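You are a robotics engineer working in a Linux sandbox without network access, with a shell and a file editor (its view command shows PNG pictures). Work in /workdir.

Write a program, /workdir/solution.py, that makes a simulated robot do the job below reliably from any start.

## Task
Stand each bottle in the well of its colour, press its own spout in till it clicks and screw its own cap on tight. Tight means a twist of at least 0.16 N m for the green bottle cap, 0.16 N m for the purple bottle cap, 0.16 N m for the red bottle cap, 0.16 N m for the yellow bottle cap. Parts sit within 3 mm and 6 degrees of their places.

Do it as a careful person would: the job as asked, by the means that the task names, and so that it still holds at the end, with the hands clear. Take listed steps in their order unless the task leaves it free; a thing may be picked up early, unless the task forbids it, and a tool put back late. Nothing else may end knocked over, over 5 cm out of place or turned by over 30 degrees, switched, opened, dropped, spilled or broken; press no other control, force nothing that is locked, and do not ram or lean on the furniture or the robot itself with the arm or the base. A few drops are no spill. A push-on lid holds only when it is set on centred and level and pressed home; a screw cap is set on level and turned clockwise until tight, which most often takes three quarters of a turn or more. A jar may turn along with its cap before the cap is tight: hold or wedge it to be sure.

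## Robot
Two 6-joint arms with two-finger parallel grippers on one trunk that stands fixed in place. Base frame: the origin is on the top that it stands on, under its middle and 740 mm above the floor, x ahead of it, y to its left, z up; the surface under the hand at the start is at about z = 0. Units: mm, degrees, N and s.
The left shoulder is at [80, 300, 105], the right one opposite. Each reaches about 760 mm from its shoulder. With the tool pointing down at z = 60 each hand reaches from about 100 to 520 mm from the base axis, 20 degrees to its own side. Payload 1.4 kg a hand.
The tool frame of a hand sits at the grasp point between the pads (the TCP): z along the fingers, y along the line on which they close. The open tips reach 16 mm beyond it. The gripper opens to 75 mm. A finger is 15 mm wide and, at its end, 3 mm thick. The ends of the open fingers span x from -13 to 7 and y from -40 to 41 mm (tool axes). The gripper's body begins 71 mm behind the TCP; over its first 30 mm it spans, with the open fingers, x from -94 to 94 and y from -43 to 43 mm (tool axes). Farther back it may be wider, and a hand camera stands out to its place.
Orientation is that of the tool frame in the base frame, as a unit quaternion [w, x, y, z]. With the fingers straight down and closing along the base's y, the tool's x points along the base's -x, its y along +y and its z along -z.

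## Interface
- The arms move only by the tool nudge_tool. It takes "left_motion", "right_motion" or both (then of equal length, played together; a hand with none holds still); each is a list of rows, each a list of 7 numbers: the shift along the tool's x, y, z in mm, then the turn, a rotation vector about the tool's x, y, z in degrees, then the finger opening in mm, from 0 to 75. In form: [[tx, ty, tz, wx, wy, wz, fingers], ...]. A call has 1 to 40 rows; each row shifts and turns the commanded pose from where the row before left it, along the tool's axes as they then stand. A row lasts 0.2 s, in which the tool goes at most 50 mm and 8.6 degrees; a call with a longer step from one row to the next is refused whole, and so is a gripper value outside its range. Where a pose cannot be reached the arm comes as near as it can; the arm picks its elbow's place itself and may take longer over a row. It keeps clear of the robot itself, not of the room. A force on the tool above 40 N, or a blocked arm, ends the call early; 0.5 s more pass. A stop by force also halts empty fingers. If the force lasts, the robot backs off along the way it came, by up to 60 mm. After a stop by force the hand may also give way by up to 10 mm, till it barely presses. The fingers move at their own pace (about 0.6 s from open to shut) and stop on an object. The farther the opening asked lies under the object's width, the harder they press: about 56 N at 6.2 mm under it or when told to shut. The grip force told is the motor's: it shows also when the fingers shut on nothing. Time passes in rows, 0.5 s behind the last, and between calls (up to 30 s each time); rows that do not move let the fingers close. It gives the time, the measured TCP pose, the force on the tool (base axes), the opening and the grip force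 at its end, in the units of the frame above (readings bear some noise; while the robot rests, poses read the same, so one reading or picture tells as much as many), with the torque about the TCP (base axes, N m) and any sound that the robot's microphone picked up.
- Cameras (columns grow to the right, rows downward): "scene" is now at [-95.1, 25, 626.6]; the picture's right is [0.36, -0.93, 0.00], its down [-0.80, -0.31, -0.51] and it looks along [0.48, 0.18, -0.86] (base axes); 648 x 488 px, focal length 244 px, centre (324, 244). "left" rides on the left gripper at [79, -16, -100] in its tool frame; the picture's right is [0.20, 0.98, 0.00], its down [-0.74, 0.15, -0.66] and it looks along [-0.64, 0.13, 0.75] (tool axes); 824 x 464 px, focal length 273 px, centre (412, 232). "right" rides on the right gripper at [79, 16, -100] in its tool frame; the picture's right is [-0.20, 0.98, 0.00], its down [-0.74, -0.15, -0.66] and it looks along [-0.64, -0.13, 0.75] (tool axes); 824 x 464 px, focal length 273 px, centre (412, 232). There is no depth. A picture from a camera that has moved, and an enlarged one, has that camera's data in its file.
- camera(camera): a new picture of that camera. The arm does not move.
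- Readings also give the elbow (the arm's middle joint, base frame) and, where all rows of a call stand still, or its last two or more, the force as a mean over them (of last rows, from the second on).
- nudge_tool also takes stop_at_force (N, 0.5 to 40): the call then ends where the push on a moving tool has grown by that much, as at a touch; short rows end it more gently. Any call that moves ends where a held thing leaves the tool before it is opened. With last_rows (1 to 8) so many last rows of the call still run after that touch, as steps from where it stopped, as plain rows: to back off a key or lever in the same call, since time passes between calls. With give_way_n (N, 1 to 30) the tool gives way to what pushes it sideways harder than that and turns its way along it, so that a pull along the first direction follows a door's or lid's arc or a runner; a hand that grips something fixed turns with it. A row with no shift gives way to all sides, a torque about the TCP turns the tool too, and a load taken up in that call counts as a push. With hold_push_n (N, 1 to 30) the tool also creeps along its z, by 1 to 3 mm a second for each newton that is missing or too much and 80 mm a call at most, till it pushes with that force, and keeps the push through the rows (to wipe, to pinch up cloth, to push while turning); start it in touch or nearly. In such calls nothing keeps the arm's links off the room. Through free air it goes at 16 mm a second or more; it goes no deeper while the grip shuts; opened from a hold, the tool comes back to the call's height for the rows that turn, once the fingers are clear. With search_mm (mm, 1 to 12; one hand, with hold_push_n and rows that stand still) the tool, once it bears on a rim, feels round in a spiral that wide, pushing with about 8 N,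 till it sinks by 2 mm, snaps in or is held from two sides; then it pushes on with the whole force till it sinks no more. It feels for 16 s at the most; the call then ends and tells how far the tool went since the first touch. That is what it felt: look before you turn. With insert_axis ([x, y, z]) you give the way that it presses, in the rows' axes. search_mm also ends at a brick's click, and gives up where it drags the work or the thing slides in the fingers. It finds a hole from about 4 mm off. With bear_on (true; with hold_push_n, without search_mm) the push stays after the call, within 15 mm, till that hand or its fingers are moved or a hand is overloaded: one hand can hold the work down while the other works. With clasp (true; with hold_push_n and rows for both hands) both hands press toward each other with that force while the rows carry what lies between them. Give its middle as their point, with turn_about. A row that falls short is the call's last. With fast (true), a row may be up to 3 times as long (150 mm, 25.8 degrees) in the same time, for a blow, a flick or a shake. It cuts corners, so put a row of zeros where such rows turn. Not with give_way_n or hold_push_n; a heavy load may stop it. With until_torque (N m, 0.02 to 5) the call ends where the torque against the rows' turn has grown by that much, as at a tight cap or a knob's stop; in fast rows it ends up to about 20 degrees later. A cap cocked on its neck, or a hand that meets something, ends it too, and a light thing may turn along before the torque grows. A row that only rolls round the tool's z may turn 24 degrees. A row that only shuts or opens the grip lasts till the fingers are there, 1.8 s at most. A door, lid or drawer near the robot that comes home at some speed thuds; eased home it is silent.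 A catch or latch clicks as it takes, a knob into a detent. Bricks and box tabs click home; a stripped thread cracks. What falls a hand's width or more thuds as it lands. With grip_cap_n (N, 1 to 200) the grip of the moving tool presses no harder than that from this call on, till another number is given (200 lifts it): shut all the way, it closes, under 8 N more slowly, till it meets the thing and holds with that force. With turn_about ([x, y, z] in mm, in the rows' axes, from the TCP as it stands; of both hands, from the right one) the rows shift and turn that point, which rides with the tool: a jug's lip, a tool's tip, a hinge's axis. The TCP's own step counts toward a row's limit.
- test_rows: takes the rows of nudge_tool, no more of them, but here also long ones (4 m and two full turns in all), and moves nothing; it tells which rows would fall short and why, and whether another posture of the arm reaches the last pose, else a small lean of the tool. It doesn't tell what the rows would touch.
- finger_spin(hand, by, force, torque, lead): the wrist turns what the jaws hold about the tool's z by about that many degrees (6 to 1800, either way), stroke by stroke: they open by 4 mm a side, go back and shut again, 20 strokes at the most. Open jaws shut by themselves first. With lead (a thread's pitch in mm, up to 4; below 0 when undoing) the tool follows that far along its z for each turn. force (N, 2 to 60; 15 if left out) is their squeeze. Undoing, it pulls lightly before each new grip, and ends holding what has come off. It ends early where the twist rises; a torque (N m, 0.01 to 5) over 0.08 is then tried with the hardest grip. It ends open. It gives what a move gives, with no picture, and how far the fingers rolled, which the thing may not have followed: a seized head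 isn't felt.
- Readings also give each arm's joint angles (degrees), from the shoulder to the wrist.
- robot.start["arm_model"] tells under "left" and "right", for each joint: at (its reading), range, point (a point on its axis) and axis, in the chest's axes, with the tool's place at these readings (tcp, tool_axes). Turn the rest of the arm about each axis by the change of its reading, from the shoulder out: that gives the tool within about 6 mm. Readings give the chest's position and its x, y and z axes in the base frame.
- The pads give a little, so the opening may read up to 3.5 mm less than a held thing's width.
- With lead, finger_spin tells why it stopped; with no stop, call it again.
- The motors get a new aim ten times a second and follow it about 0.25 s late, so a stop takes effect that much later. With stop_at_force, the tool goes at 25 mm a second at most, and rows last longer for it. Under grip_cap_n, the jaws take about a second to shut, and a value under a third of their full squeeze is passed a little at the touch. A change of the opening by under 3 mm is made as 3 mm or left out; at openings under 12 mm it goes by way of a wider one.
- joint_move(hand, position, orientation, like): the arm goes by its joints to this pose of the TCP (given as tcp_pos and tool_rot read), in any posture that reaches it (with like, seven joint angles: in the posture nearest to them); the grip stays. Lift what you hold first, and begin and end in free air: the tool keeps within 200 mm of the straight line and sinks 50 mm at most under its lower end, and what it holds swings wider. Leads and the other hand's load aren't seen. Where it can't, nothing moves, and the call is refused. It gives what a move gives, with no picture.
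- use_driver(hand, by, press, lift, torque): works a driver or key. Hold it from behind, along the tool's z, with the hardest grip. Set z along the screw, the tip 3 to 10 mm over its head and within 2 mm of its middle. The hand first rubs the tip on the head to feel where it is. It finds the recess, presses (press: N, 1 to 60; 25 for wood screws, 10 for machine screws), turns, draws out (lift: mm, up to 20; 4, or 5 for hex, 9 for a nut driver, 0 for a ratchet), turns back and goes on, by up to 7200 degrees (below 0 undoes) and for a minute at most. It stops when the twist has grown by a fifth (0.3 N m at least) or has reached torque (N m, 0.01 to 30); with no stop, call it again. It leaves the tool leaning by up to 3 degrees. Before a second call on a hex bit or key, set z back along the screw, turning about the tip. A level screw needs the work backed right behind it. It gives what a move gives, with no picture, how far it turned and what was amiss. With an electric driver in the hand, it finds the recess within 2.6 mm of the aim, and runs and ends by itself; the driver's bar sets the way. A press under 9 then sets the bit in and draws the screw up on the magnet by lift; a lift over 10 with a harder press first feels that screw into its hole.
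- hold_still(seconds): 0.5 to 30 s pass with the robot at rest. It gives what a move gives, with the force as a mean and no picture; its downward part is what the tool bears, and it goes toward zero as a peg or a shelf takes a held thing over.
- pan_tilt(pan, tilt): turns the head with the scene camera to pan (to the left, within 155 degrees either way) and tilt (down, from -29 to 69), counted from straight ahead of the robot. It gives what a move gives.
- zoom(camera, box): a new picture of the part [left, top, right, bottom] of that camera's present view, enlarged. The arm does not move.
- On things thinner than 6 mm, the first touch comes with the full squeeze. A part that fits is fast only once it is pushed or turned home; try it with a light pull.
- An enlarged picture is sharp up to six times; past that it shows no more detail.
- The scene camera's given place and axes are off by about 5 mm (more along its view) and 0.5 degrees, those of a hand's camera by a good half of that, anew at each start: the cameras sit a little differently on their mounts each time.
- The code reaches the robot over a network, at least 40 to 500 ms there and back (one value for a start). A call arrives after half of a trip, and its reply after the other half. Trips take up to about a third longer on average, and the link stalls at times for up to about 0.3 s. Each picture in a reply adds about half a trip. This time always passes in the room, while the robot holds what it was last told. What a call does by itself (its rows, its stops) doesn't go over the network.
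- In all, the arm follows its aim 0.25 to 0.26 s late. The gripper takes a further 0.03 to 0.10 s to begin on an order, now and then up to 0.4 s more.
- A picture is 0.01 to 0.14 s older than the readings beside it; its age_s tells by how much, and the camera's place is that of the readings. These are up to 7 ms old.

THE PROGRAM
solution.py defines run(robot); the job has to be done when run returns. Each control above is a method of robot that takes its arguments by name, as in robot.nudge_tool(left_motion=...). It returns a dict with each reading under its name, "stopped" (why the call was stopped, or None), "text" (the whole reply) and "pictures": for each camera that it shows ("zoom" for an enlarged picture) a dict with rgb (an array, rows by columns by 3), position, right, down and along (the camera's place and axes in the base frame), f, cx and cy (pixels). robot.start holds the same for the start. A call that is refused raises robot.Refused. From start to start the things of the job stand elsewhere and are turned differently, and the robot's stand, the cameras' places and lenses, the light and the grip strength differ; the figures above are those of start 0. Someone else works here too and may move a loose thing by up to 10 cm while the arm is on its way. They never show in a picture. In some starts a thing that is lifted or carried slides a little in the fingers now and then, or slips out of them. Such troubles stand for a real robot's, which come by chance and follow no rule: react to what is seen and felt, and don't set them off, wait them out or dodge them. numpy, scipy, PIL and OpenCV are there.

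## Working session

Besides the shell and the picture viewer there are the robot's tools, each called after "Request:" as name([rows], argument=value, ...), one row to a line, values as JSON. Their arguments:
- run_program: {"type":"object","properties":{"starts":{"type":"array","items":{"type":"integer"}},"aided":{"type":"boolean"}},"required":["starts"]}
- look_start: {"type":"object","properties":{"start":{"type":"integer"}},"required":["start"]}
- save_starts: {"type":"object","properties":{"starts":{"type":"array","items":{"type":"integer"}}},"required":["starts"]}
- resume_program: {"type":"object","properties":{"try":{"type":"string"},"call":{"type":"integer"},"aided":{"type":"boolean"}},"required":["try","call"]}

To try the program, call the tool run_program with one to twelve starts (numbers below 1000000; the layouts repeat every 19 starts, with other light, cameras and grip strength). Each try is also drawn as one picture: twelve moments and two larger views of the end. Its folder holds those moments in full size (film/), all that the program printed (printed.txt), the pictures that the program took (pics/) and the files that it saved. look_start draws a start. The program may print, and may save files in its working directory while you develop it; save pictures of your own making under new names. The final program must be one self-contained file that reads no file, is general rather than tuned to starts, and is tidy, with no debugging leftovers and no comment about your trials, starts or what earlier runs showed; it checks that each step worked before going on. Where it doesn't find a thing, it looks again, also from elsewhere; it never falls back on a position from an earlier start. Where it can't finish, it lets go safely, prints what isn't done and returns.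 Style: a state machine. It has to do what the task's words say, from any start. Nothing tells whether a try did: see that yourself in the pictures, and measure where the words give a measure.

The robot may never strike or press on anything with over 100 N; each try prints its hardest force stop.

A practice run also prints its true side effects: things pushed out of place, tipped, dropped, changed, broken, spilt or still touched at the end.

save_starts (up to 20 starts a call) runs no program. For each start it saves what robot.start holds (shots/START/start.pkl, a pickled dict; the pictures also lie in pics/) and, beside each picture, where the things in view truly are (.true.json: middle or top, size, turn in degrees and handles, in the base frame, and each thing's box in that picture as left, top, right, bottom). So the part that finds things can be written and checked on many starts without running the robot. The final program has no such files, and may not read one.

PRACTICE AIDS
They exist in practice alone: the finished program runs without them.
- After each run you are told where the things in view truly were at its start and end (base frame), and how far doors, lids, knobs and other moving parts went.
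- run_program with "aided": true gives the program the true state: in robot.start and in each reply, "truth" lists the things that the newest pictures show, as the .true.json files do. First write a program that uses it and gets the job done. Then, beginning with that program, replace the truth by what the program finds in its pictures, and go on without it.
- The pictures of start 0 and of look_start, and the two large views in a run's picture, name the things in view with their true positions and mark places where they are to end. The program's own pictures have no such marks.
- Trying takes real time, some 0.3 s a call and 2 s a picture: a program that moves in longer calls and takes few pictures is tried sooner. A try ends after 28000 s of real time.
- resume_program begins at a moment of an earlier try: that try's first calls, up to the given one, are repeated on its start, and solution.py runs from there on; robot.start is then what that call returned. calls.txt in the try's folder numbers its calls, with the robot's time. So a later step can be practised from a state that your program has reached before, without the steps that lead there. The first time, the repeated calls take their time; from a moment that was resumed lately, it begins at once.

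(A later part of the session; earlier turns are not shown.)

```bash
cd /workdir; python3 -c "
import json,pickle
for s in range(19):
    T={}
    for c in ['scene','left','right']:
        for t in json.load(open(f'shots/{s}/pics/000_{c}.true.json'))['things']:
            T[t['name']]=t
    d=pickle.load(open(f'shots/{s}/start.pkl','rb'))
    print('---',s,d['left_tcp_pos'],d['right_tcp_pos'],d['head pan, tilt'],d['pictures']['scene']['position'],d['pictures']['scene']['f'],d['pictures']['left']['f'],d['pictures']['right']['f'], d['chest position'])
    for n in sorted(T,key=lambda n:(n.split()[1:],n)):
        t=T[n]; print('  ',n,t['centre'],t['size'],t['yaw'],t['tilt'],t['foot_top_z'],{k:v for k,v in t.items() if k not in ('name','centre','size','yaw','tilt','foot_top_z','box')} or '')
"
```

```text
--- 0 [397.9, 296.9, 121.8] [306.0, -297.2, 125.1] [21.1, 59.1] [-95.1  25.  626.6] 243.8 273.0 273.0 [0.1, -0.2, 104.9]
   spout board [140.0, -13.0, 8.0] [200.0, 50.0, 15.0] -135.0 0 [0.0, 15.0] 
   green bottle [603.0, 465.0, 44.0] [36.0, 36.0, 88.0] 75.0 0 [0.0, 88.0] 
   purple bottle [599.0, 290.0, 44.0] [36.0, 36.0, 88.0] -133.0 0 [0.0, 88.0] 
   red bottle [306.0, 174.0, 44.0] [36.0, 36.0, 88.0] 180.0 0 [0.0, 88.0] 
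   yellow bottle [714.0, 129.0, 44.0] [36.0, 36.0, 88.0] -63.0 0 [0.0, 88.0] 
   green bottle cap [482.0, 36.0, 16.0] [32.0, 32.0, 44.0] 28.0 90 [0.0, 32.0] 
   purple bottle cap [585.0, 119.0, 16.0] [32.0, 32.0, 44.0] -50.0 90 [0.0, 32.0] 
   red bottle cap [239.0, 224.0, 16.0] [32.0, 32.0, 44.0] 122.0 90 [0.0, 32.0] 
   yellow bottle cap [204.0, -147.0, 16.0] [32.0, 32.0, 44.0] -46.0 90 [0.0, 32.0] 
   bottle leaflet [557.0, -139.0, 133.0] [420.0, 193.0, 265.0] -129.0 0 [0.0, 265.0] 
   green spout [423.0, 56.0, 11.0] [21.0, 21.0, 32.0] -80.0 90 [0.0, 21.0] 
   purple spout [455.0, 103.0, 11.0] [21.0, 21.0, 32.0] 150.0 90 [0.0, 21.0] 
   red spout [364.0, 3.0, 11.0] [21.0, 21.0, 32.0] -162.0 90 [0.0, 21.0] 
   yellow spout [262.0, -6.0, 11.0] [21.0, 21.0, 32.0] 135.0 90 [0.0, 21.0] 
--- 1 [397.0, 296.9, 110.2] [398.5, -297.0, 119.1] [9.2, 55.6] [-87.4  11.8 631. ] 307.9 273.0 273.0 [0.1, 0.0, 104.9]
   spout board [140.0, -13.0, 8.0] [200.0, 50.0, 15.0] -135.0 0 [0.0, 15.0] 
   green bottle [642.0, 331.0, 44.0] [36.0, 36.0, 88.0] -105.0 0 [0.0, 88.0] 
   purple bottle [497.0, 57.0, 44.0] [36.0, 36.0, 88.0] 44.0 0 [0.0, 88.0] 
   red bottle [495.0, 347.0, 44.0] [36.0, 36.0, 88.0] 28.0 0 [0.0, 88.0] 
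   yellow bottle [366.0, 192.0, 44.0] [36.0, 36.0, 88.0] 108.0 0 [0.0, 88.0] 
   green bottle cap [250.0, 200.0, 16.0] [32.0, 32.0, 44.0] -116.0 90 [0.0, 32.0] 
   purple bottle cap [371.0, 23.0, 16.0] [32.0, 32.0, 44.0] -153.0 90 [0.0, 32.0] 
   red bottle cap [359.0, -212.0, 16.0] [32.0, 32.0, 44.0] -107.0 90 [0.0, 32.0] 
   yellow bottle cap [410.0, -74.0, 16.0] [32.0, 32.0, 44.0] -106.0 90 [0.0, 32.0] 
   bottle leaflet [670.0, -80.0, 133.0] [420.0, 193.0, 265.0] -136.0 0 [0.0, 265.0] 
   green spout [280.0, 144.0, 11.0] [21.0, 21.0, 32.0] -3.0 90 [0.0, 21.0] 
   purple spout [258.0, -192.0, 11.0] [21.0, 21.0, 32.0] -5.0 90 [0.0, 21.0] 
   red spout [436.0, 7.0, 11.0] [21.0, 21.0, 32.0] -89.0 90 [0.0, 21.0] 
   yellow spout [335.0, 66.0, 24.0] [21.0, 21.0, 32.0] 168.0 0 [8.0, 40.0] 
--- 2 [388.9, 220.4, 147.7] [397.6, -297.5, 121.2] [-28.8, 54.8] [-94.9 -35.9 631.9] 336.8 273.0 273.0 [0.0, -0.1, 104.9]
   spout board [543.0, -532.0, 8.0] [200.0, 50.0, 15.0] -45.0 0 [0.0, 15.0] 
   green bottle [202.0, -108.0, 44.0] [36.0, 36.0, 88.0] 128.0 0 [0.0, 88.0] 
   purple bottle [169.0, 34.0, 44.0] [36.0, 36.0, 88.0] -168.0 0 [0.0, 88.0] 
   red bottle [410.0, -373.0, 44.0] [36.0, 36.0, 88.0] -10.0 0 [0.0, 88.0] 
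   yellow bottle [241.0, -323.0, 44.0] [36.0, 36.0, 88.0] 63.0 0 [0.0, 88.0] 
   green bottle cap [397.0, -148.0, 16.0] [32.0, 32.0, 44.0] 56.0 90 [0.0, 32.0] 
   purple bottle cap [472.0, -174.0, 16.0] [32.0, 32.0, 44.0] 59.0 90 [0.0, 32.0] 
   red bottle cap [679.0, -492.0, 16.0] [32.0, 32.0, 44.0] -88.0 90 [0.0, 32.0] 
   yellow bottle cap [734.0, -569.0, 16.0] [32.0, 32.0, 44.0] 146.0 90 [0.0, 32.0] 
   bottle leaflet [584.0, -19.0, 133.0] [420.0, 193.0, 265.0] -39.0 0 [0.0, 265.0] 
   green spout [552.0, -340.0, 11.0] [21.0, 21.0, 32.0] 57.0 90 [0.0, 21.0] 
   purple spout [687.0, -335.0, 11.0] [21.0, 21.0, 32.0] 21.0 90 [0.0, 21.0] 
   yellow spout [465.0, -589.0, 11.0] [21.0, 21.0, 32.0] -44.0 90 [0.0, 21.0] 
--- 3 [397.2, 300.0, 107.3] [396.3, -297.3, 123.5] [12.1, 50.7] [-83.1  16.5 637.5] 241.5 273.0 273.0 [0.0, -0.0, 105.1]
   spout board [175.0, 23.0, 8.0] [200.0, 50.0, 15.0] -135.0 0 [0.0, 15.0] 
   green bottle [310.0, 334.0, 44.0] [36.0, 36.0, 88.0] -74.0 0 [0.0, 88.0] 
   purple bottle [559.0, 164.0, 44.0] [36.0, 36.0, 88.0] -25.0 0 [0.0, 88.0] 
   red bottle [534.0, 397.0, 44.0] [36.0, 36.0, 88.0] -136.0 0 [0.0, 88.0] 
   yellow bottle [696.0, 376.0, 44.0] [36.0, 36.0, 88.0] -126.0 0 [0.0, 88.0] 
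   green bottle cap [197.0, -58.0, 16.0] [32.0, 32.0, 44.0] -105.0 90 [0.0, 32.0] 
   purple bottle cap [357.0, -13.0, 16.0] [32.0, 32.0, 44.0] 112.0 90 [0.0, 32.0] 
   red bottle cap [256.0, 213.0, 16.0] [32.0, 32.0, 44.0] 16.0 90 [0.0, 32.0] 
   yellow bottle cap [277.0, -2.0, 16.0] [32.0, 32.0, 44.0] 59.0 90 [0.0, 32.0] 
   bottle leaflet [736.0, 10.0, 133.0] [420.0, 193.0, 265.0] -131.0 0 [0.0, 265.0] 
   green spout [349.0, 149.0, 11.0] [21.0, 21.0, 32.0] -124.0 90 [0.0, 21.0] 
   purple spout [97.0, -103.0, 11.0] [21.0, 21.0, 32.0] 61.0 90 [0.0, 21.0] 
   red spout [201.0, -191.0, 11.0] [21.0, 21.0, 32.0] -63.0 90 [0.0, 21.0] 
   yellow spout [246.0, -106.0, 11.0] [21.0, 21.0, 32.0] 147.0 90 [0.0, 21.0] 
--- 4 [396.2, 297.2, 112.9] [398.0, -297.2, 120.1] [8.1, 55.2] [-86.8  10.4 631.5] 271.9 273.0 273.0 [0.2, 0.2, 104.9]
   spout board [175.0, 23.0, 8.0] [200.0, 50.0, 15.0] -135.0 0 [0.0, 15.0] 
   green bottle [294.0, 461.0, 44.0] [36.0, 36.0, 88.0] 31.0 0 [0.0, 88.0] 
   purple bottle [659.0, 442.0, 44.0] [36.0, 36.0, 88.0] -116.0 0 [0.0, 88.0] 
   red bottle [363.0, 351.0, 44.0] [36.0, 36.0, 88.0] 180.0 0 [0.0, 88.0] 
   green bottle cap [560.0, 96.0, 16.0] [32.0, 32.0, 44.0] 51.0 90 [0.0, 32.0] 
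   purple bottle cap [264.0, 241.0, 16.0] [32.0, 32.0, 44.0] 139.0 90 [0.0, 32.0] 
   red bottle cap [359.0, 249.0, 16.0] [32.0, 32.0, 44.0] 14.0 90 [0.0, 32.0] 
   yellow bottle cap [237.0, -170.0, 16.0] [32.0, 32.0, 44.0] -142.0 90 [0.0, 32.0] 
   bottle leaflet [675.0, -52.0, 133.0] [420.0, 193.0, 265.0] -141.0 0 [0.0, 265.0] 
   green spout [297.0, 141.0, 11.0] [21.0, 21.0, 32.0] -116.0 90 [0.0, 21.0] 
   purple spout [324.0, -50.0, 11.0] [21.0, 21.0, 32.0] -56.0 90 [0.0, 21.0] 
   red spout [492.0, 9.0, 11.0] [21.0, 21.0, 32.0] -106.0 90 [0.0, 21.0] 
   yellow spout [509.0, 365.0, 11.0] [21.0, 21.0, 32.0] -144.0 90 [0.0, 21.0] 
--- 5 [399.1, 296.6, 120.2] [299.2, -242.3, 125.1] [-3.6, 63.1] [-95.4  -4.  621.9] 308.9 273.0 273.0 [0.2, 0.1, 104.9]
   spout board [34.0, -119.0, 8.0] [200.0, 50.0, 15.0] -135.0 0 [0.0, 15.0] 
   green bottle [452.0, 63.0, 44.0] [36.0, 36.0, 88.0] -134.0 0 [0.0, 88.0] 
   purple bottle [286.0, 209.0, 44.0] [36.0, 36.0, 88.0] -109.0 0 [0.0, 88.0] 
   red bottle [496.0, 171.0, 44.0] [36.0, 36.0, 88.0] 20.0 0 [0.0, 88.0] 
   yellow bottle [423.0, 273.0, 44.0] [36.0, 36.0, 88.0] 84.0 0 [0.0, 88.0] 
   green bottle cap [223.0, 138.0, 16.0] [32.0, 32.0, 44.0] -180.0 90 [0.0, 32.0] 
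   purple bottle cap [473.0, -40.0, 16.0] [32.0, 32.0, 44.0] 62.0 90 [0.0, 32.0] 
   red bottle cap [346.0, -65.0, 16.0] [32.0, 32.0, 44.0] 161.0 90 [0.0, 32.0] 
   yellow bottle cap [280.0, -205.0, 16.0] [32.0, 32.0, 44.0] -52.0 90 [0.0, 32.0] 
   bottle leaflet [541.0, -208.0, 133.0] [420.0, 193.0, 265.0] -138.0 0 [0.0, 265.0] 
   green spout [10.0, 89.0, 11.0] [21.0, 21.0, 32.0] -82.0 90 [0.0, 21.0] 
   purple spout [284.0, -332.0, 11.0] [21.0, 21.0, 32.0] 55.0 90 [0.0, 21.0] 
   red spout [186.0, 84.0, 11.0] [21.0, 21.0, 32.0] 60.0 90 [0.0, 21.0] 
   yellow spout [432.0, -114.0, 11.0] [21.0, 21.0, 32.0] -156.0 90 [0.0, 21.0] 
--- 6 [398.2, 297.3, 110.4] [306.3, -297.0, 124.9] [6.4, 52.3] [-83.5   8.6 635.3] 254.8 273.0 273.0 [0.1, -0.1, 105.1]
   spout board [140.0, -13.0, 8.0] [200.0, 50.0, 15.0] -135.0 0 [0.0, 15.0] 
   green bottle [322.0, 231.0, 44.0] [36.0, 36.0, 88.0] 0.0 0 [0.0, 88.0] 
   purple bottle [478.0, 83.0, 44.0] [36.0, 36.0, 88.0] -38.0 0 [0.0, 88.0] 
   red bottle [545.0, 312.0, 44.0] [36.0, 36.0, 88.0] 97.0 0 [0.0, 88.0] 
   yellow bottle [409.0, 260.0, 44.0] [36.0, 36.0, 88.0] 141.0 0 [0.0, 88.0] 
   green bottle cap [389.0, 27.0, 16.0] [32.0, 32.0, 44.0] -162.0 90 [0.0, 32.0] 
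   purple bottle cap [429.0, -47.0, 16.0] [32.0, 32.0, 44.0] -40.0 90 [0.0, 32.0] 
   red bottle cap [363.0, -82.0, 16.0] [32.0, 32.0, 44.0] 87.0 90 [0.0, 32.0] 
   yellow bottle cap [232.0, -184.0, 16.0] [32.0, 32.0, 44.0] 7.0 90 [0.0, 32.0] 
   bottle leaflet [567.0, -130.0, 133.0] [420.0, 193.0, 265.0] -134.0 0 [0.0, 265.0] 
   green spout [300.0, -222.0, 11.0] [21.0, 21.0, 32.0] 7.0 90 [0.0, 21.0] 
   purple spout [219.0, -102.0, 11.0] [21.0, 21.0, 32.0] 131.0 90 [0.0, 21.0] 
   red spout [292.0, 182.0, 11.0] [21.0, 21.0, 32.0] -36.0 90 [0.0, 21.0] 
   yellow spout [52.0, 86.0, 11.0] [21.0, 21.0, 32.0] -175.0 90 [0.0, 21.0] 
--- 7 [396.3, 296.9, 113.8] [398.1, -297.6, 120.7] [22.5, 47.4] [-84.5  31.3 642.2] 291.4 273.0 273.0 [0.0, 0.1, 105.1]
   spout board [175.0, 23.0, 8.0] [200.0, 50.0, 15.0] -135.0 0 [0.0, 15.0] 
   green bottle [587.0, 325.0, 44.0] [36.0, 36.0, 88.0] 69.0 0 [0.0, 88.0] 
   purple bottle [360.0, 241.0, 44.0] [36.0, 36.0, 88.0] -123.0 0 [0.0, 88.0] 
   red bottle [641.0, 183.0, 44.0] [36.0, 36.0, 88.0] 118.0 0 [0.0, 88.0] 
   yellow bottle [777.0, 362.0, 44.0] [36.0, 36.0, 88.0] 159.0 0 [0.0, 88.0] 
   green bottle cap [337.0, -7.0, 16.0] [32.0, 32.0, 44.0] -116.0 90 [0.0, 32.0] 
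   purple bottle cap [412.0, 32.0, 16.0] [32.0, 32.0, 44.0] 137.0 90 [0.0, 32.0] 
   red bottle cap [296.0, 315.0, 16.0] [32.0, 32.0, 44.0] -169.0 90 [0.0, 32.0] 
   yellow bottle cap [138.0, 108.0, 16.0] [32.0, 32.0, 44.0] -62.0 90 [0.0, 32.0] 
   bottle leaflet [702.0, -13.0, 133.0] [420.0, 193.0, 265.0] -140.0 0 [0.0, 265.0] 
   green spout [286.0, 146.0, 11.0] [21.0, 21.0, 32.0] 137.0 90 [0.0, 21.0] 
   purple spout [268.0, 16.0, 11.0] [21.0, 21.0, 32.0] -76.0 90 [0.0, 21.0] 
   red spout [318.0, -97.0, 11.0] [21.0, 21.0, 32.0] 178.0 90 [0.0, 21.0] 
   yellow spout [446.0, 348.0, 11.0] [21.0, 21.0, 32.0] -18.0 90 [0.0, 21.0] 
--- 8 [305.7, 297.1, 126.9] [396.7, -297.3, 122.6] [-7.9, 59.0] [-91.1  -9.6 626.7] 286.0 273.0 273.0 [0.0, 0.0, 105.0]
   spout board [543.0, -390.0, 8.0] [200.0, 50.0, 15.0] -45.0 0 [0.0, 15.0] 
   green bottle [275.0, 70.0, 44.0] [36.0, 36.0, 88.0] 50.0 0 [0.0, 88.0] 
   purple bottle [210.0, -119.0, 44.0] [36.0, 36.0, 88.0] 84.0 0 [0.0, 88.0] 
   red bottle [229.0, 35.0, 44.0] [36.0, 36.0, 88.0] -50.0 0 [0.0, 88.0] 
   yellow bottle [134.0, 187.0, 44.0] [36.0, 36.0, 88.0] 89.0 0 [0.0, 88.0] 
   green bottle cap [312.0, -345.0, 16.0] [32.0, 32.0, 44.0] 36.0 90 [0.0, 32.0] 
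   purple bottle cap [380.0, -447.0, 16.0] [32.0, 32.0, 44.0] 19.0 90 [0.0, 32.0] 
   red bottle cap [755.0, -323.0, 16.0] [32.0, 32.0, 44.0] -155.0 90 [0.0, 32.0] 
   yellow bottle cap [544.0, -283.0, 16.0] [32.0, 32.0, 44.0] -18.0 90 [0.0, 32.0] 
   bottle leaflet [617.0, 132.0, 133.0] [420.0, 193.0, 265.0] -45.0 0 [0.0, 265.0] 
   green spout [569.0, -79.0, 11.0] [21.0, 21.0, 32.0] -116.0 90 [0.0, 21.0] 
   purple spout [597.0, -147.0, 11.0] [21.0, 21.0, 32.0] 26.0 90 [0.0, 21.0] 
   red spout [656.0, -533.0, 11.0] [21.0, 21.0, 32.0] -163.0 90 [0.0, 21.0] 
   yellow spout [447.0, 26.0, 11.0] [21.0, 21.0, 32.0] -84.0 90 [0.0, 21.0] 
--- 9 [396.4, 296.9, 117.2] [397.7, -297.3, 124.3] [4.4, 52.7] [-83.6   5.8 634.8] 284.5 273.0 273.0 [-0.1, 0.0, 105.1]
   spout board [175.0, 23.0, 8.0] [200.0, 50.0, 15.0] -135.0 0 [0.0, 15.0] 
   green bottle [562.0, 421.0, 44.0] [36.0, 36.0, 88.0] 115.0 0 [0.0, 88.0] 
   purple bottle [764.0, 355.0, 44.0] [36.0, 36.0, 88.0] -175.0 0 [0.0, 88.0] 
   red bottle [678.0, 427.0, 44.0] [36.0, 36.0, 88.0] 42.0 0 [0.0, 88.0] 
   yellow bottle [630.0, 496.0, 44.0] [36.0, 36.0, 88.0] 109.0 0 [0.0, 88.0] 
   green bottle cap [267.0, -57.0, 16.0] [32.0, 32.0, 44.0] 112.0 90 [0.0, 32.0] 
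   purple bottle cap [479.0, 333.0, 16.0] [32.0, 32.0, 44.0] -163.0 90 [0.0, 32.0] 
   red bottle cap [240.0, -112.0, 16.0] [32.0, 32.0, 44.0] -44.0 90 [0.0, 32.0] 
   yellow bottle cap [403.0, -25.0, 16.0] [32.0, 32.0, 44.0] -63.0 90 [0.0, 32.0] 
   bottle leaflet [725.0, 18.0, 133.0] [420.0, 193.0, 265.0] -127.0 0 [0.0, 265.0] 
   green spout [436.0, -165.0, 11.0] [21.0, 21.0, 32.0] 36.0 90 [0.0, 21.0] 
   purple spout [146.0, 125.0, 11.0] [21.0, 21.0, 32.0] -179.0 90 [0.0, 21.0] 
   red spout [329.0, 222.0, 11.0] [21.0, 21.0, 32.0] 156.0 90 [0.0, 21.0] 
   yellow spout [476.0, 117.0, 11.0] [21.0, 21.0, 32.0] -32.0 90 [0.0, 21.0] 
--- 10 [396.5, 297.1, 119.1] [398.6, -296.9, 125.6] [16.9, 58.5] [-92.8  20.3 627.3] 272.8 273.0 273.0 [-0.1, 0.0, 105.1]
   spout board [140.0, -13.0, 8.0] [200.0, 50.0, 15.0] -135.0 0 [0.0, 15.0] 
   green bottle [620.0, 364.0, 44.0] [36.0, 36.0, 88.0] 163.0 0 [0.0, 88.0] 
   purple bottle [639.0, 194.0, 44.0] [36.0, 36.0, 88.0] 137.0 0 [0.0, 88.0] 
   red bottle [529.0, 61.0, 44.0] [36.0, 36.0, 88.0] 83.0 0 [0.0, 88.0] 
   yellow bottle [398.0, 288.0, 44.0] [36.0, 36.0, 88.0] -106.0 0 [0.0, 88.0] 
   green bottle cap [398.0, -4.0, 16.0] [32.0, 32.0, 44.0] 41.0 90 [0.0, 32.0] 
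   purple bottle cap [39.0, -138.0, 16.0] [32.0, 32.0, 44.0] 52.0 90 [0.0, 32.0] 
   red bottle cap [240.0, -152.0, 16.0] [32.0, 32.0, 44.0] 107.0 90 [0.0, 32.0] 
   yellow bottle cap [395.0, -169.0, 16.0] [32.0, 32.0, 44.0] 97.0 90 [0.0, 32.0] 
   bottle leaflet [688.0, -28.0, 133.0] [420.0, 193.0, 265.0] -134.0 0 [0.0, 265.0] 
   green spout [157.0, -150.0, 11.0] [21.0, 21.0, 32.0] 45.0 90 [0.0, 21.0] 
   purple spout [148.0, 128.0, 11.0] [21.0, 21.0, 32.0] 17.0 90 [0.0, 21.0] 
   red spout [317.0, 228.0, 11.0] [21.0, 21.0, 32.0] 10.0 90 [0.0, 21.0] 
   yellow spout [490.0, 130.0, 11.0] [21.0, 21.0, 32.0] -26.0 90 [0.0, 21.0] 
--- 11 [396.6, 297.0, 119.3] [397.3, -299.4, 126.6] [-0.4, 58.1] [-8.940e+01 -5.000e-01  6.278e+02] 334.6 273.0 273.0 [0.1, 0.0, 105.0]
   spout board [175.0, 23.0, 8.0] [200.0, 50.0, 15.0] -135.0 0 [0.0, 15.0] 
   green bottle [710.0, 383.0, 44.0] [36.0, 36.0, 88.0] -13.0 0 [0.0, 88.0] 
   purple bottle [787.0, 237.0, 44.0] [36.0, 36.0, 88.0] 112.0 0 [0.0, 88.0] 
   red bottle [439.0, 294.0, 44.0] [36.0, 36.0, 88.0] 54.0 0 [0.0, 88.0] 
   yellow bottle [567.0, 173.0, 44.0] [36.0, 36.0, 88.0] -116.0 0 [0.0, 88.0] 
   green bottle cap [344.0, 279.0, 16.0] [32.0, 32.0, 44.0] 159.0 90 [0.0, 32.0] 
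   purple bottle cap [523.0, 117.0, 16.0] [32.0, 32.0, 44.0] -137.0 90 [0.0, 32.0] 
   red bottle cap [201.0, -141.0, 16.0] [32.0, 32.0, 44.0] -146.0 90 [0.0, 32.0] 
   yellow bottle cap [429.0, -25.0, 16.0] [32.0, 32.0, 44.0] 26.0 90 [0.0, 32.0] 
   bottle leaflet [587.0, -61.0, 133.0] [420.0, 193.0, 265.0] -134.0 0 [0.0, 265.0] 
   green spout [83.0, -103.0, 11.0] [21.0, 21.0, 32.0] 153.0 90 [0.0, 21.0] 
   purple spout [304.0, -54.0, 11.0] [21.0, 21.0, 32.0] 166.0 90 [0.0, 21.0] 
   red spout [396.0, 27.0, 11.0] [21.0, 21.0, 32.0] 171.0 90 [0.0, 21.0] 
   yellow spout [300.0, 186.0, 11.0] [21.0, 21.0, 32.0] 77.0 90 [0.0, 21.0] 
--- 12 [397.3, 296.8, 118.5] [306.1, -297.9, 125.7] [5.5, 55.7] [-87.    7.1 630.8] 316.9 273.0 273.0 [-0.1, -0.0, 105.0]
   spout board [105.0, -48.0, 8.0] [200.0, 50.0, 15.0] -135.0 0 [0.0, 15.0] 
   green bottle [615.0, 175.0, 44.0] [36.0, 36.0, 88.0] 4.0 0 [0.0, 88.0] 
   purple bottle [641.0, 244.0, 44.0] [36.0, 36.0, 88.0] 10.0 0 [0.0, 88.0] 
   red bottle [310.0, 143.0, 44.0] [36.0, 36.0, 88.0] -157.0 0 [0.0, 88.0] 
   yellow bottle [529.0, 427.0, 44.0] [36.0, 36.0, 88.0] 108.0 0 [0.0, 88.0] 
   green bottle cap [446.0, -21.0, 16.0] [32.0, 32.0, 44.0] -145.0 90 [0.0, 32.0] 
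   purple bottle cap [93.0, 133.0, 16.0] [32.0, 32.0, 44.0] -135.0 90 [0.0, 32.0] 
   red bottle cap [315.0, -66.0, 16.0] [32.0, 32.0, 44.0] 76.0 90 [0.0, 32.0] 
   yellow bottle cap [408.0, -80.0, 16.0] [32.0, 32.0, 44.0] 128.0 90 [0.0, 32.0] 
   bottle leaflet [601.0, -123.0, 133.0] [420.0, 193.0, 265.0] -129.0 0 [0.0, 265.0] 
   green spout [225.0, -144.0, 11.0] [21.0, 21.0, 32.0] -55.0 90 [0.0, 21.0] 
   purple spout [253.0, -225.0, 11.0] [21.0, 21.0, 32.0] -128.0 90 [0.0, 21.0] 
   red spout [230.0, -46.0, 11.0] [21.0, 21.0, 32.0] -176.0 90 [0.0, 21.0] 
   yellow spout [178.0, 110.0, 11.0] [21.0, 21.0, 32.0] 95.0 90 [0.0, 21.0] 
--- 13 [396.4, 296.9, 113.1] [398.1, -297.6, 119.8] [1.9, 58.2] [-89.5   2.3 627.6] 312.9 273.0 273.0 [0.1, -0.1, 105.0]
   spout board [175.0, 23.0, 8.0] [200.0, 50.0, 15.0] -135.0 0 [0.0, 15.0] 
   green bottle [567.0, 125.0, 44.0] [36.0, 36.0, 88.0] 50.0 0 [0.0, 88.0] 
   purple bottle [619.0, 86.0, 44.0] [36.0, 36.0, 88.0] -44.0 0 [0.0, 88.0] 
   red bottle [355.0, 255.0, 44.0] [36.0, 36.0, 88.0] 75.0 0 [0.0, 88.0] 
   yellow bottle [457.0, 355.0, 44.0] [36.0, 36.0, 88.0] 121.0 0 [0.0, 88.0] 
   green bottle cap [267.0, 266.0, 16.0] [32.0, 32.0, 44.0] -85.0 90 [0.0, 32.0] 
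   purple bottle cap [348.0, -130.0, 16.0] [32.0, 32.0, 44.0] -57.0 90 [0.0, 32.0] 
   red bottle cap [359.0, -232.0, 16.0] [32.0, 32.0, 44.0] -41.0 90 [0.0, 32.0] 
   yellow bottle cap [527.0, 59.0, 16.0] [32.0, 32.0, 44.0] 25.0 90 [0.0, 32.0] 
   green spout [370.0, 25.0, 11.0] [21.0, 21.0, 32.0] 179.0 90 [0.0, 21.0] 
   purple spout [290.0, -73.0, 11.0] [21.0, 21.0, 32.0] -154.0 90 [0.0, 21.0] 
   red spout [90.0, -141.0, 11.0] [21.0, 21.0, 32.0] 107.0 90 [0.0, 21.0] 
   yellow spout [229.0, 317.0, 11.0] [21.0, 21.0, 32.0] 45.0 90 [0.0, 21.0] 
--- 14 [305.3, 297.3, 134.0] [398.6, -297.1, 119.0] [-15.2, 59.4] [-92.2 -18.4 624.6] 308.1 273.0 273.0 [-0.0, -0.2, 105.1]
   spout board [543.0, -390.0, 8.0] [200.0, 50.0, 15.0] -45.0 0 [0.0, 15.0] 
   green bottle [28.0, 108.0, 44.0] [36.0, 36.0, 88.0] -8.0 0 [0.0, 88.0] 
   purple bottle [300.0, -156.0, 44.0] [36.0, 36.0, 88.0] 180.0 0 [0.0, 88.0] 
   red bottle [183.0, -34.0, 44.0] [36.0, 36.0, 88.0] -176.0 0 [0.0, 88.0] 
   yellow bottle [347.0, 31.0, 44.0] [36.0, 36.0, 88.0] 109.0 0 [0.0, 88.0] 
   green bottle cap [766.0, -284.0, 16.0] [32.0, 32.0, 44.0] -115.0 90 [0.0, 32.0] 
   purple bottle cap [167.0, -132.0, 16.0] [32.0, 32.0, 44.0] -45.0 90 [0.0, 32.0] 
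   red bottle cap [707.0, -139.0, 16.0] [32.0, 32.0, 44.0] -86.0 90 [0.0, 32.0] 
   yellow bottle cap [672.0, -365.0, 16.0] [32.0, 32.0, 44.0] 128.0 90 [0.0, 32.0] 
   bottle leaflet [604.0, 138.0, 133.0] [420.0, 193.0, 265.0] -43.0 0 [0.0, 265.0] 
   green spout [545.0, -86.0, 11.0] [21.0, 21.0, 32.0] -33.0 90 [0.0, 21.0] 
   purple spout [474.0, -527.0, 11.0] [21.0, 21.0, 32.0] -83.0 90 [0.0, 21.0] 
   red spout [468.0, -426.0, 11.0] [21.0, 21.0, 32.0] 47.0 90 [0.0, 21.0] 
   yellow spout [558.0, -277.0, 11.0] [21.0, 21.0, 32.0] -144.0 90 [0.0, 21.0] 
--- 15 [397.7, 296.8, 119.1] [306.0, -297.7, 125.7] [-4.8, 57.3] [-88.6  -5.9 628.8] 273.2 273.0 273.0 [-0.2, 0.1, 104.9]
   spout board [105.0, -48.0, 8.0] [200.0, 50.0, 15.0] -135.0 0 [0.0, 15.0] 
   green bottle [610.0, 255.0, 44.0] [36.0, 36.0, 88.0] -156.0 0 [0.0, 88.0] 
   purple bottle [475.0, 280.0, 44.0] [36.0, 36.0, 88.0] 72.0 0 [0.0, 88.0] 
   red bottle [526.0, 134.0, 44.0] [36.0, 36.0, 88.0] 27.0 0 [0.0, 88.0] 
   yellow bottle [725.0, 111.0, 44.0] [36.0, 36.0, 88.0] 156.0 0 [0.0, 88.0] 
   green bottle cap [-5.0, -182.0, 16.0] [32.0, 32.0, 44.0] 26.0 90 [0.0, 32.0] 
   purple bottle cap [234.0, -117.0, 16.0] [32.0, 32.0, 44.0] -110.0 90 [0.0, 32.0] 
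   red bottle cap [409.0, -57.0, 16.0] [32.0, 32.0, 44.0] 49.0 90 [0.0, 32.0] 
   yellow bottle cap [458.0, 8.0, 16.0] [32.0, 32.0, 44.0] -17.0 90 [0.0, 32.0] 
   bottle leaflet [600.0, -149.0, 133.0] [420.0, 193.0, 265.0] -137.0 0 [0.0, 265.0] 
   green spout [218.0, -48.0, 11.0] [21.0, 21.0, 32.0] -88.0 90 [0.0, 21.0] 
   purple spout [218.0, -203.0, 11.0] [21.0, 21.0, 32.0] -162.0 90 [0.0, 21.0] 
   red spout [307.0, 199.0, 11.0] [21.0, 21.0, 32.0] 147.0 90 [0.0, 21.0] 
   yellow spout [393.0, 191.0, 11.0] [21.0, 21.0, 32.0] 69.0 90 [0.0, 21.0] 
--- 16 [397.8, 297.1, 112.9] [397.8, -297.1, 120.1] [25.6, 57.9] [-96.   30.6 628. ] 282.7 273.0 273.0 [0.1, -0.0, 104.9]
   spout board [208.0, 40.0, 8.0] [200.0, 50.0, 15.0] -90.0 0 [0.0, 15.0] 
   green bottle [179.0, 579.0, 44.0] [36.0, 36.0, 88.0] -129.0 0 [0.0, 88.0] 
   purple bottle [386.0, 621.0, 44.0] [36.0, 36.0, 88.0] -41.0 0 [0.0, 88.0] 
   red bottle [353.0, 286.0, 44.0] [36.0, 36.0, 88.0] -140.0 0 [0.0, 88.0] 
   yellow bottle [366.0, 554.0, 44.0] [36.0, 36.0, 88.0] 98.0 0 [0.0, 88.0] 
   green bottle cap [393.0, 381.0, 16.0] [32.0, 32.0, 44.0] 56.0 90 [0.0, 32.0] 
   purple bottle cap [303.0, 95.0, 16.0] [32.0, 32.0, 44.0] 101.0 90 [0.0, 32.0] 
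   red bottle cap [462.0, -87.0, 16.0] [32.0, 32.0, 44.0] -138.0 90 [0.0, 32.0] 
   yellow bottle cap [66.0, 121.0, 16.0] [32.0, 32.0, 44.0] -3.0 90 [0.0, 32.0] 
   bottle leaflet [570.0, 274.0, 133.0] [420.0, 193.0, 265.0] -85.0 0 [0.0, 265.0] 
   green spout [285.0, 249.0, 24.0] [21.0, 21.0, 32.0] 9.0 0 [8.0, 40.0] 
   purple spout [338.0, 3.0, 11.0] [21.0, 21.0, 32.0] 39.0 90 [0.0, 21.0] 
   yellow spout [359.0, 218.0, 11.0] [21.0, 21.0, 32.0] 150.0 90 [0.0, 21.0] 
--- 17 [397.7, 296.7, 113.7] [398.1, -297.0, 120.7] [8.9, 54.5] [-86.2  11.6 632.4] 279.0 273.0 273.0 [0.0, 0.0, 105.0]
   spout board [140.0, -13.0, 8.0] [200.0, 50.0, 15.0] -135.0 0 [0.0, 15.0] 
   green bottle [605.0, 400.0, 44.0] [36.0, 36.0, 88.0] -162.0 0 [0.0, 88.0] 
   purple bottle [330.0, 209.0, 44.0] [36.0, 36.0, 88.0] 27.0 0 [0.0, 88.0] 
   red bottle [433.0, 344.0, 44.0] [36.0, 36.0, 88.0] -28.0 0 [0.0, 88.0] 
   yellow bottle [313.0, 279.0, 44.0] [36.0, 36.0, 88.0] 64.0 0 [0.0, 88.0] 
   green bottle cap [367.0, -156.0, 16.0] [32.0, 32.0, 44.0] -123.0 90 [0.0, 32.0] 
   purple bottle cap [260.0, -77.0, 16.0] [32.0, 32.0, 44.0] 73.0 90 [0.0, 32.0] 
   red bottle cap [242.0, 228.0, 16.0] [32.0, 32.0, 44.0] 69.0 90 [0.0, 32.0] 
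   yellow bottle cap [438.0, 5.0, 16.0] [32.0, 32.0, 44.0] 120.0 90 [0.0, 32.0] 
   bottle leaflet [676.0, -45.0, 133.0] [420.0, 193.0, 265.0] -139.0 0 [0.0, 265.0] 
   green spout [404.0, -107.0, 11.0] [21.0, 21.0, 32.0] -69.0 90 [0.0, 21.0] 
   purple spout [328.0, -106.0, 11.0] [21.0, 21.0, 32.0] -29.0 90 [0.0, 21.0] 
   red spout [183.0, -148.0, 11.0] [21.0, 21.0, 32.0] -94.0 90 [0.0, 21.0] 
   yellow spout [545.0, 31.0, 11.0] [21.0, 21.0, 32.0] -73.0 90 [0.0, 21.0] 
--- 18 [396.7, 296.8, 113.8] [398.0, -297.0, 120.5] [20.2, 57.0] [-92.4  24.8 629.2] 325.4 273.0 273.0 [-0.1, -0.1, 105.0]
   spout board [175.0, 23.0, 8.0] [200.0, 50.0, 15.0] -135.0 0 [0.0, 15.0] 
   green bottle [521.0, 347.0, 44.0] [36.0, 36.0, 88.0] -99.0 0 [0.0, 88.0] 
   purple bottle [678.0, 196.0, 44.0] [36.0, 36.0, 88.0] -168.0 0 [0.0, 88.0] 
   red bottle [445.0, 267.0, 44.0] [36.0, 36.0, 88.0] -168.0 0 [0.0, 88.0] 
   yellow bottle [349.0, 330.0, 44.0] [36.0, 36.0, 88.0] 122.0 0 [0.0, 88.0] 
   green bottle cap [138.0, -121.0, 16.0] [32.0, 32.0, 44.0] -83.0 90 [0.0, 32.0] 
   purple bottle cap [346.0, -74.0, 16.0] [32.0, 32.0, 44.0] -67.0 90 [0.0, 32.0] 
   red bottle cap [488.0, 102.0, 16.0] [32.0, 32.0, 44.0] 161.0 90 [0.0, 32.0] 
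   yellow bottle cap [471.0, 19.0, 16.0] [32.0, 32.0, 44.0] 95.0 90 [0.0, 32.0] 
   bottle leaflet [703.0, -14.0, 133.0] [420.0, 193.0, 265.0] -127.0 0 [0.0, 265.0] 
   green spout [273.0, 295.0, 11.0] [21.0, 21.0, 32.0] -175.0 90 [0.0, 21.0] 
   purple spout [285.0, -3.0, 11.0] [21.0, 21.0, 32.0] -38.0 90 [0.0, 21.0] 
   red spout [252.0, 181.0, 11.0] [21.0, 21.0, 32.0] -13.0 90 [0.0, 21.0] 
   yellow spout [170.0, 143.0, 11.0] [21.0, 21.0, 32.0] -1.0 90 [0.0, 21.0] 
```

```bash
cd /workdir; mkdir -p v; python3 -c "
from PIL import Image
for k in range(0,19,4):
    im=Image.new('RGB',(648*2,488*2))
    for i,s in enumerate(range(k,min(k+4,19))):
        im.paste(Image.open(f'shots/{s}/pics/000_scene.png'),((i%2)*648,(i//2)*488))
    im=im.resize((1944,1464),Image.LANCZOS)
    im.save(f'v/m{k}.png')
"
```

```text
(no output)
```

View /workdir/v/m0.png

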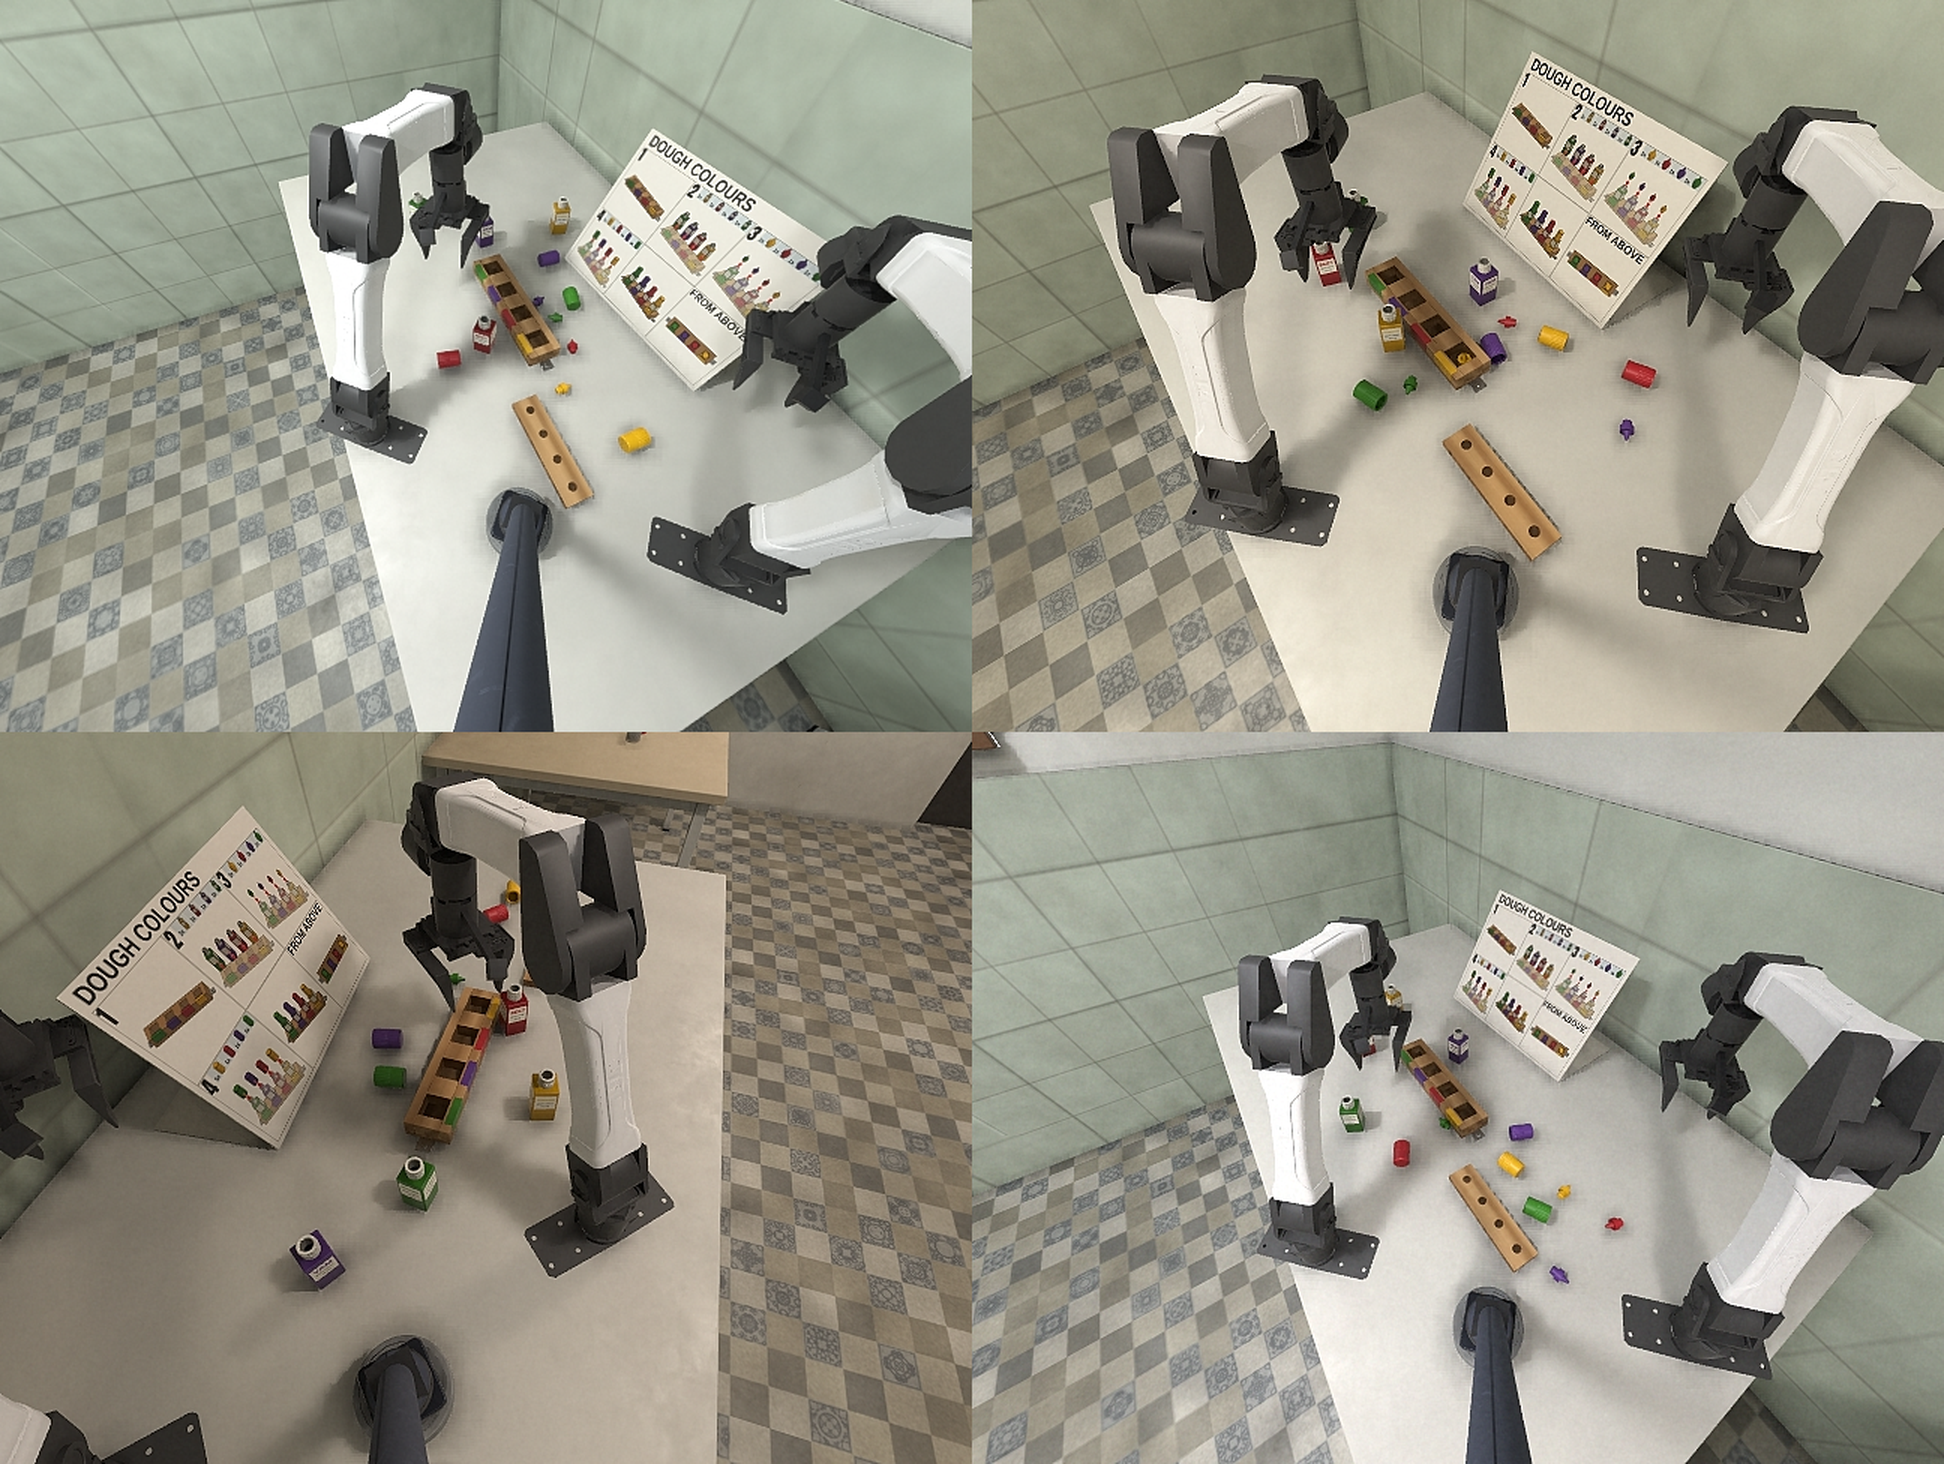

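```bash
cd /workdir; python3 -c "
from PIL import Image, ImageDraw
L=list(range(4,19))
im=Image.new('RGB',(500*4,380*4))
for i,s in enumerate(L):
    a=Image.open(f'shots/{s}/pics/000_scene.png').crop((74,30,574,410))
    ImageDraw.Draw(a).text((5,5),str(s),fill=(255,0,0))
    im.paste(a,((i%4)*500,(i//4)*380))
im.save('v/m.png')
"
```

```text
(no output)
```

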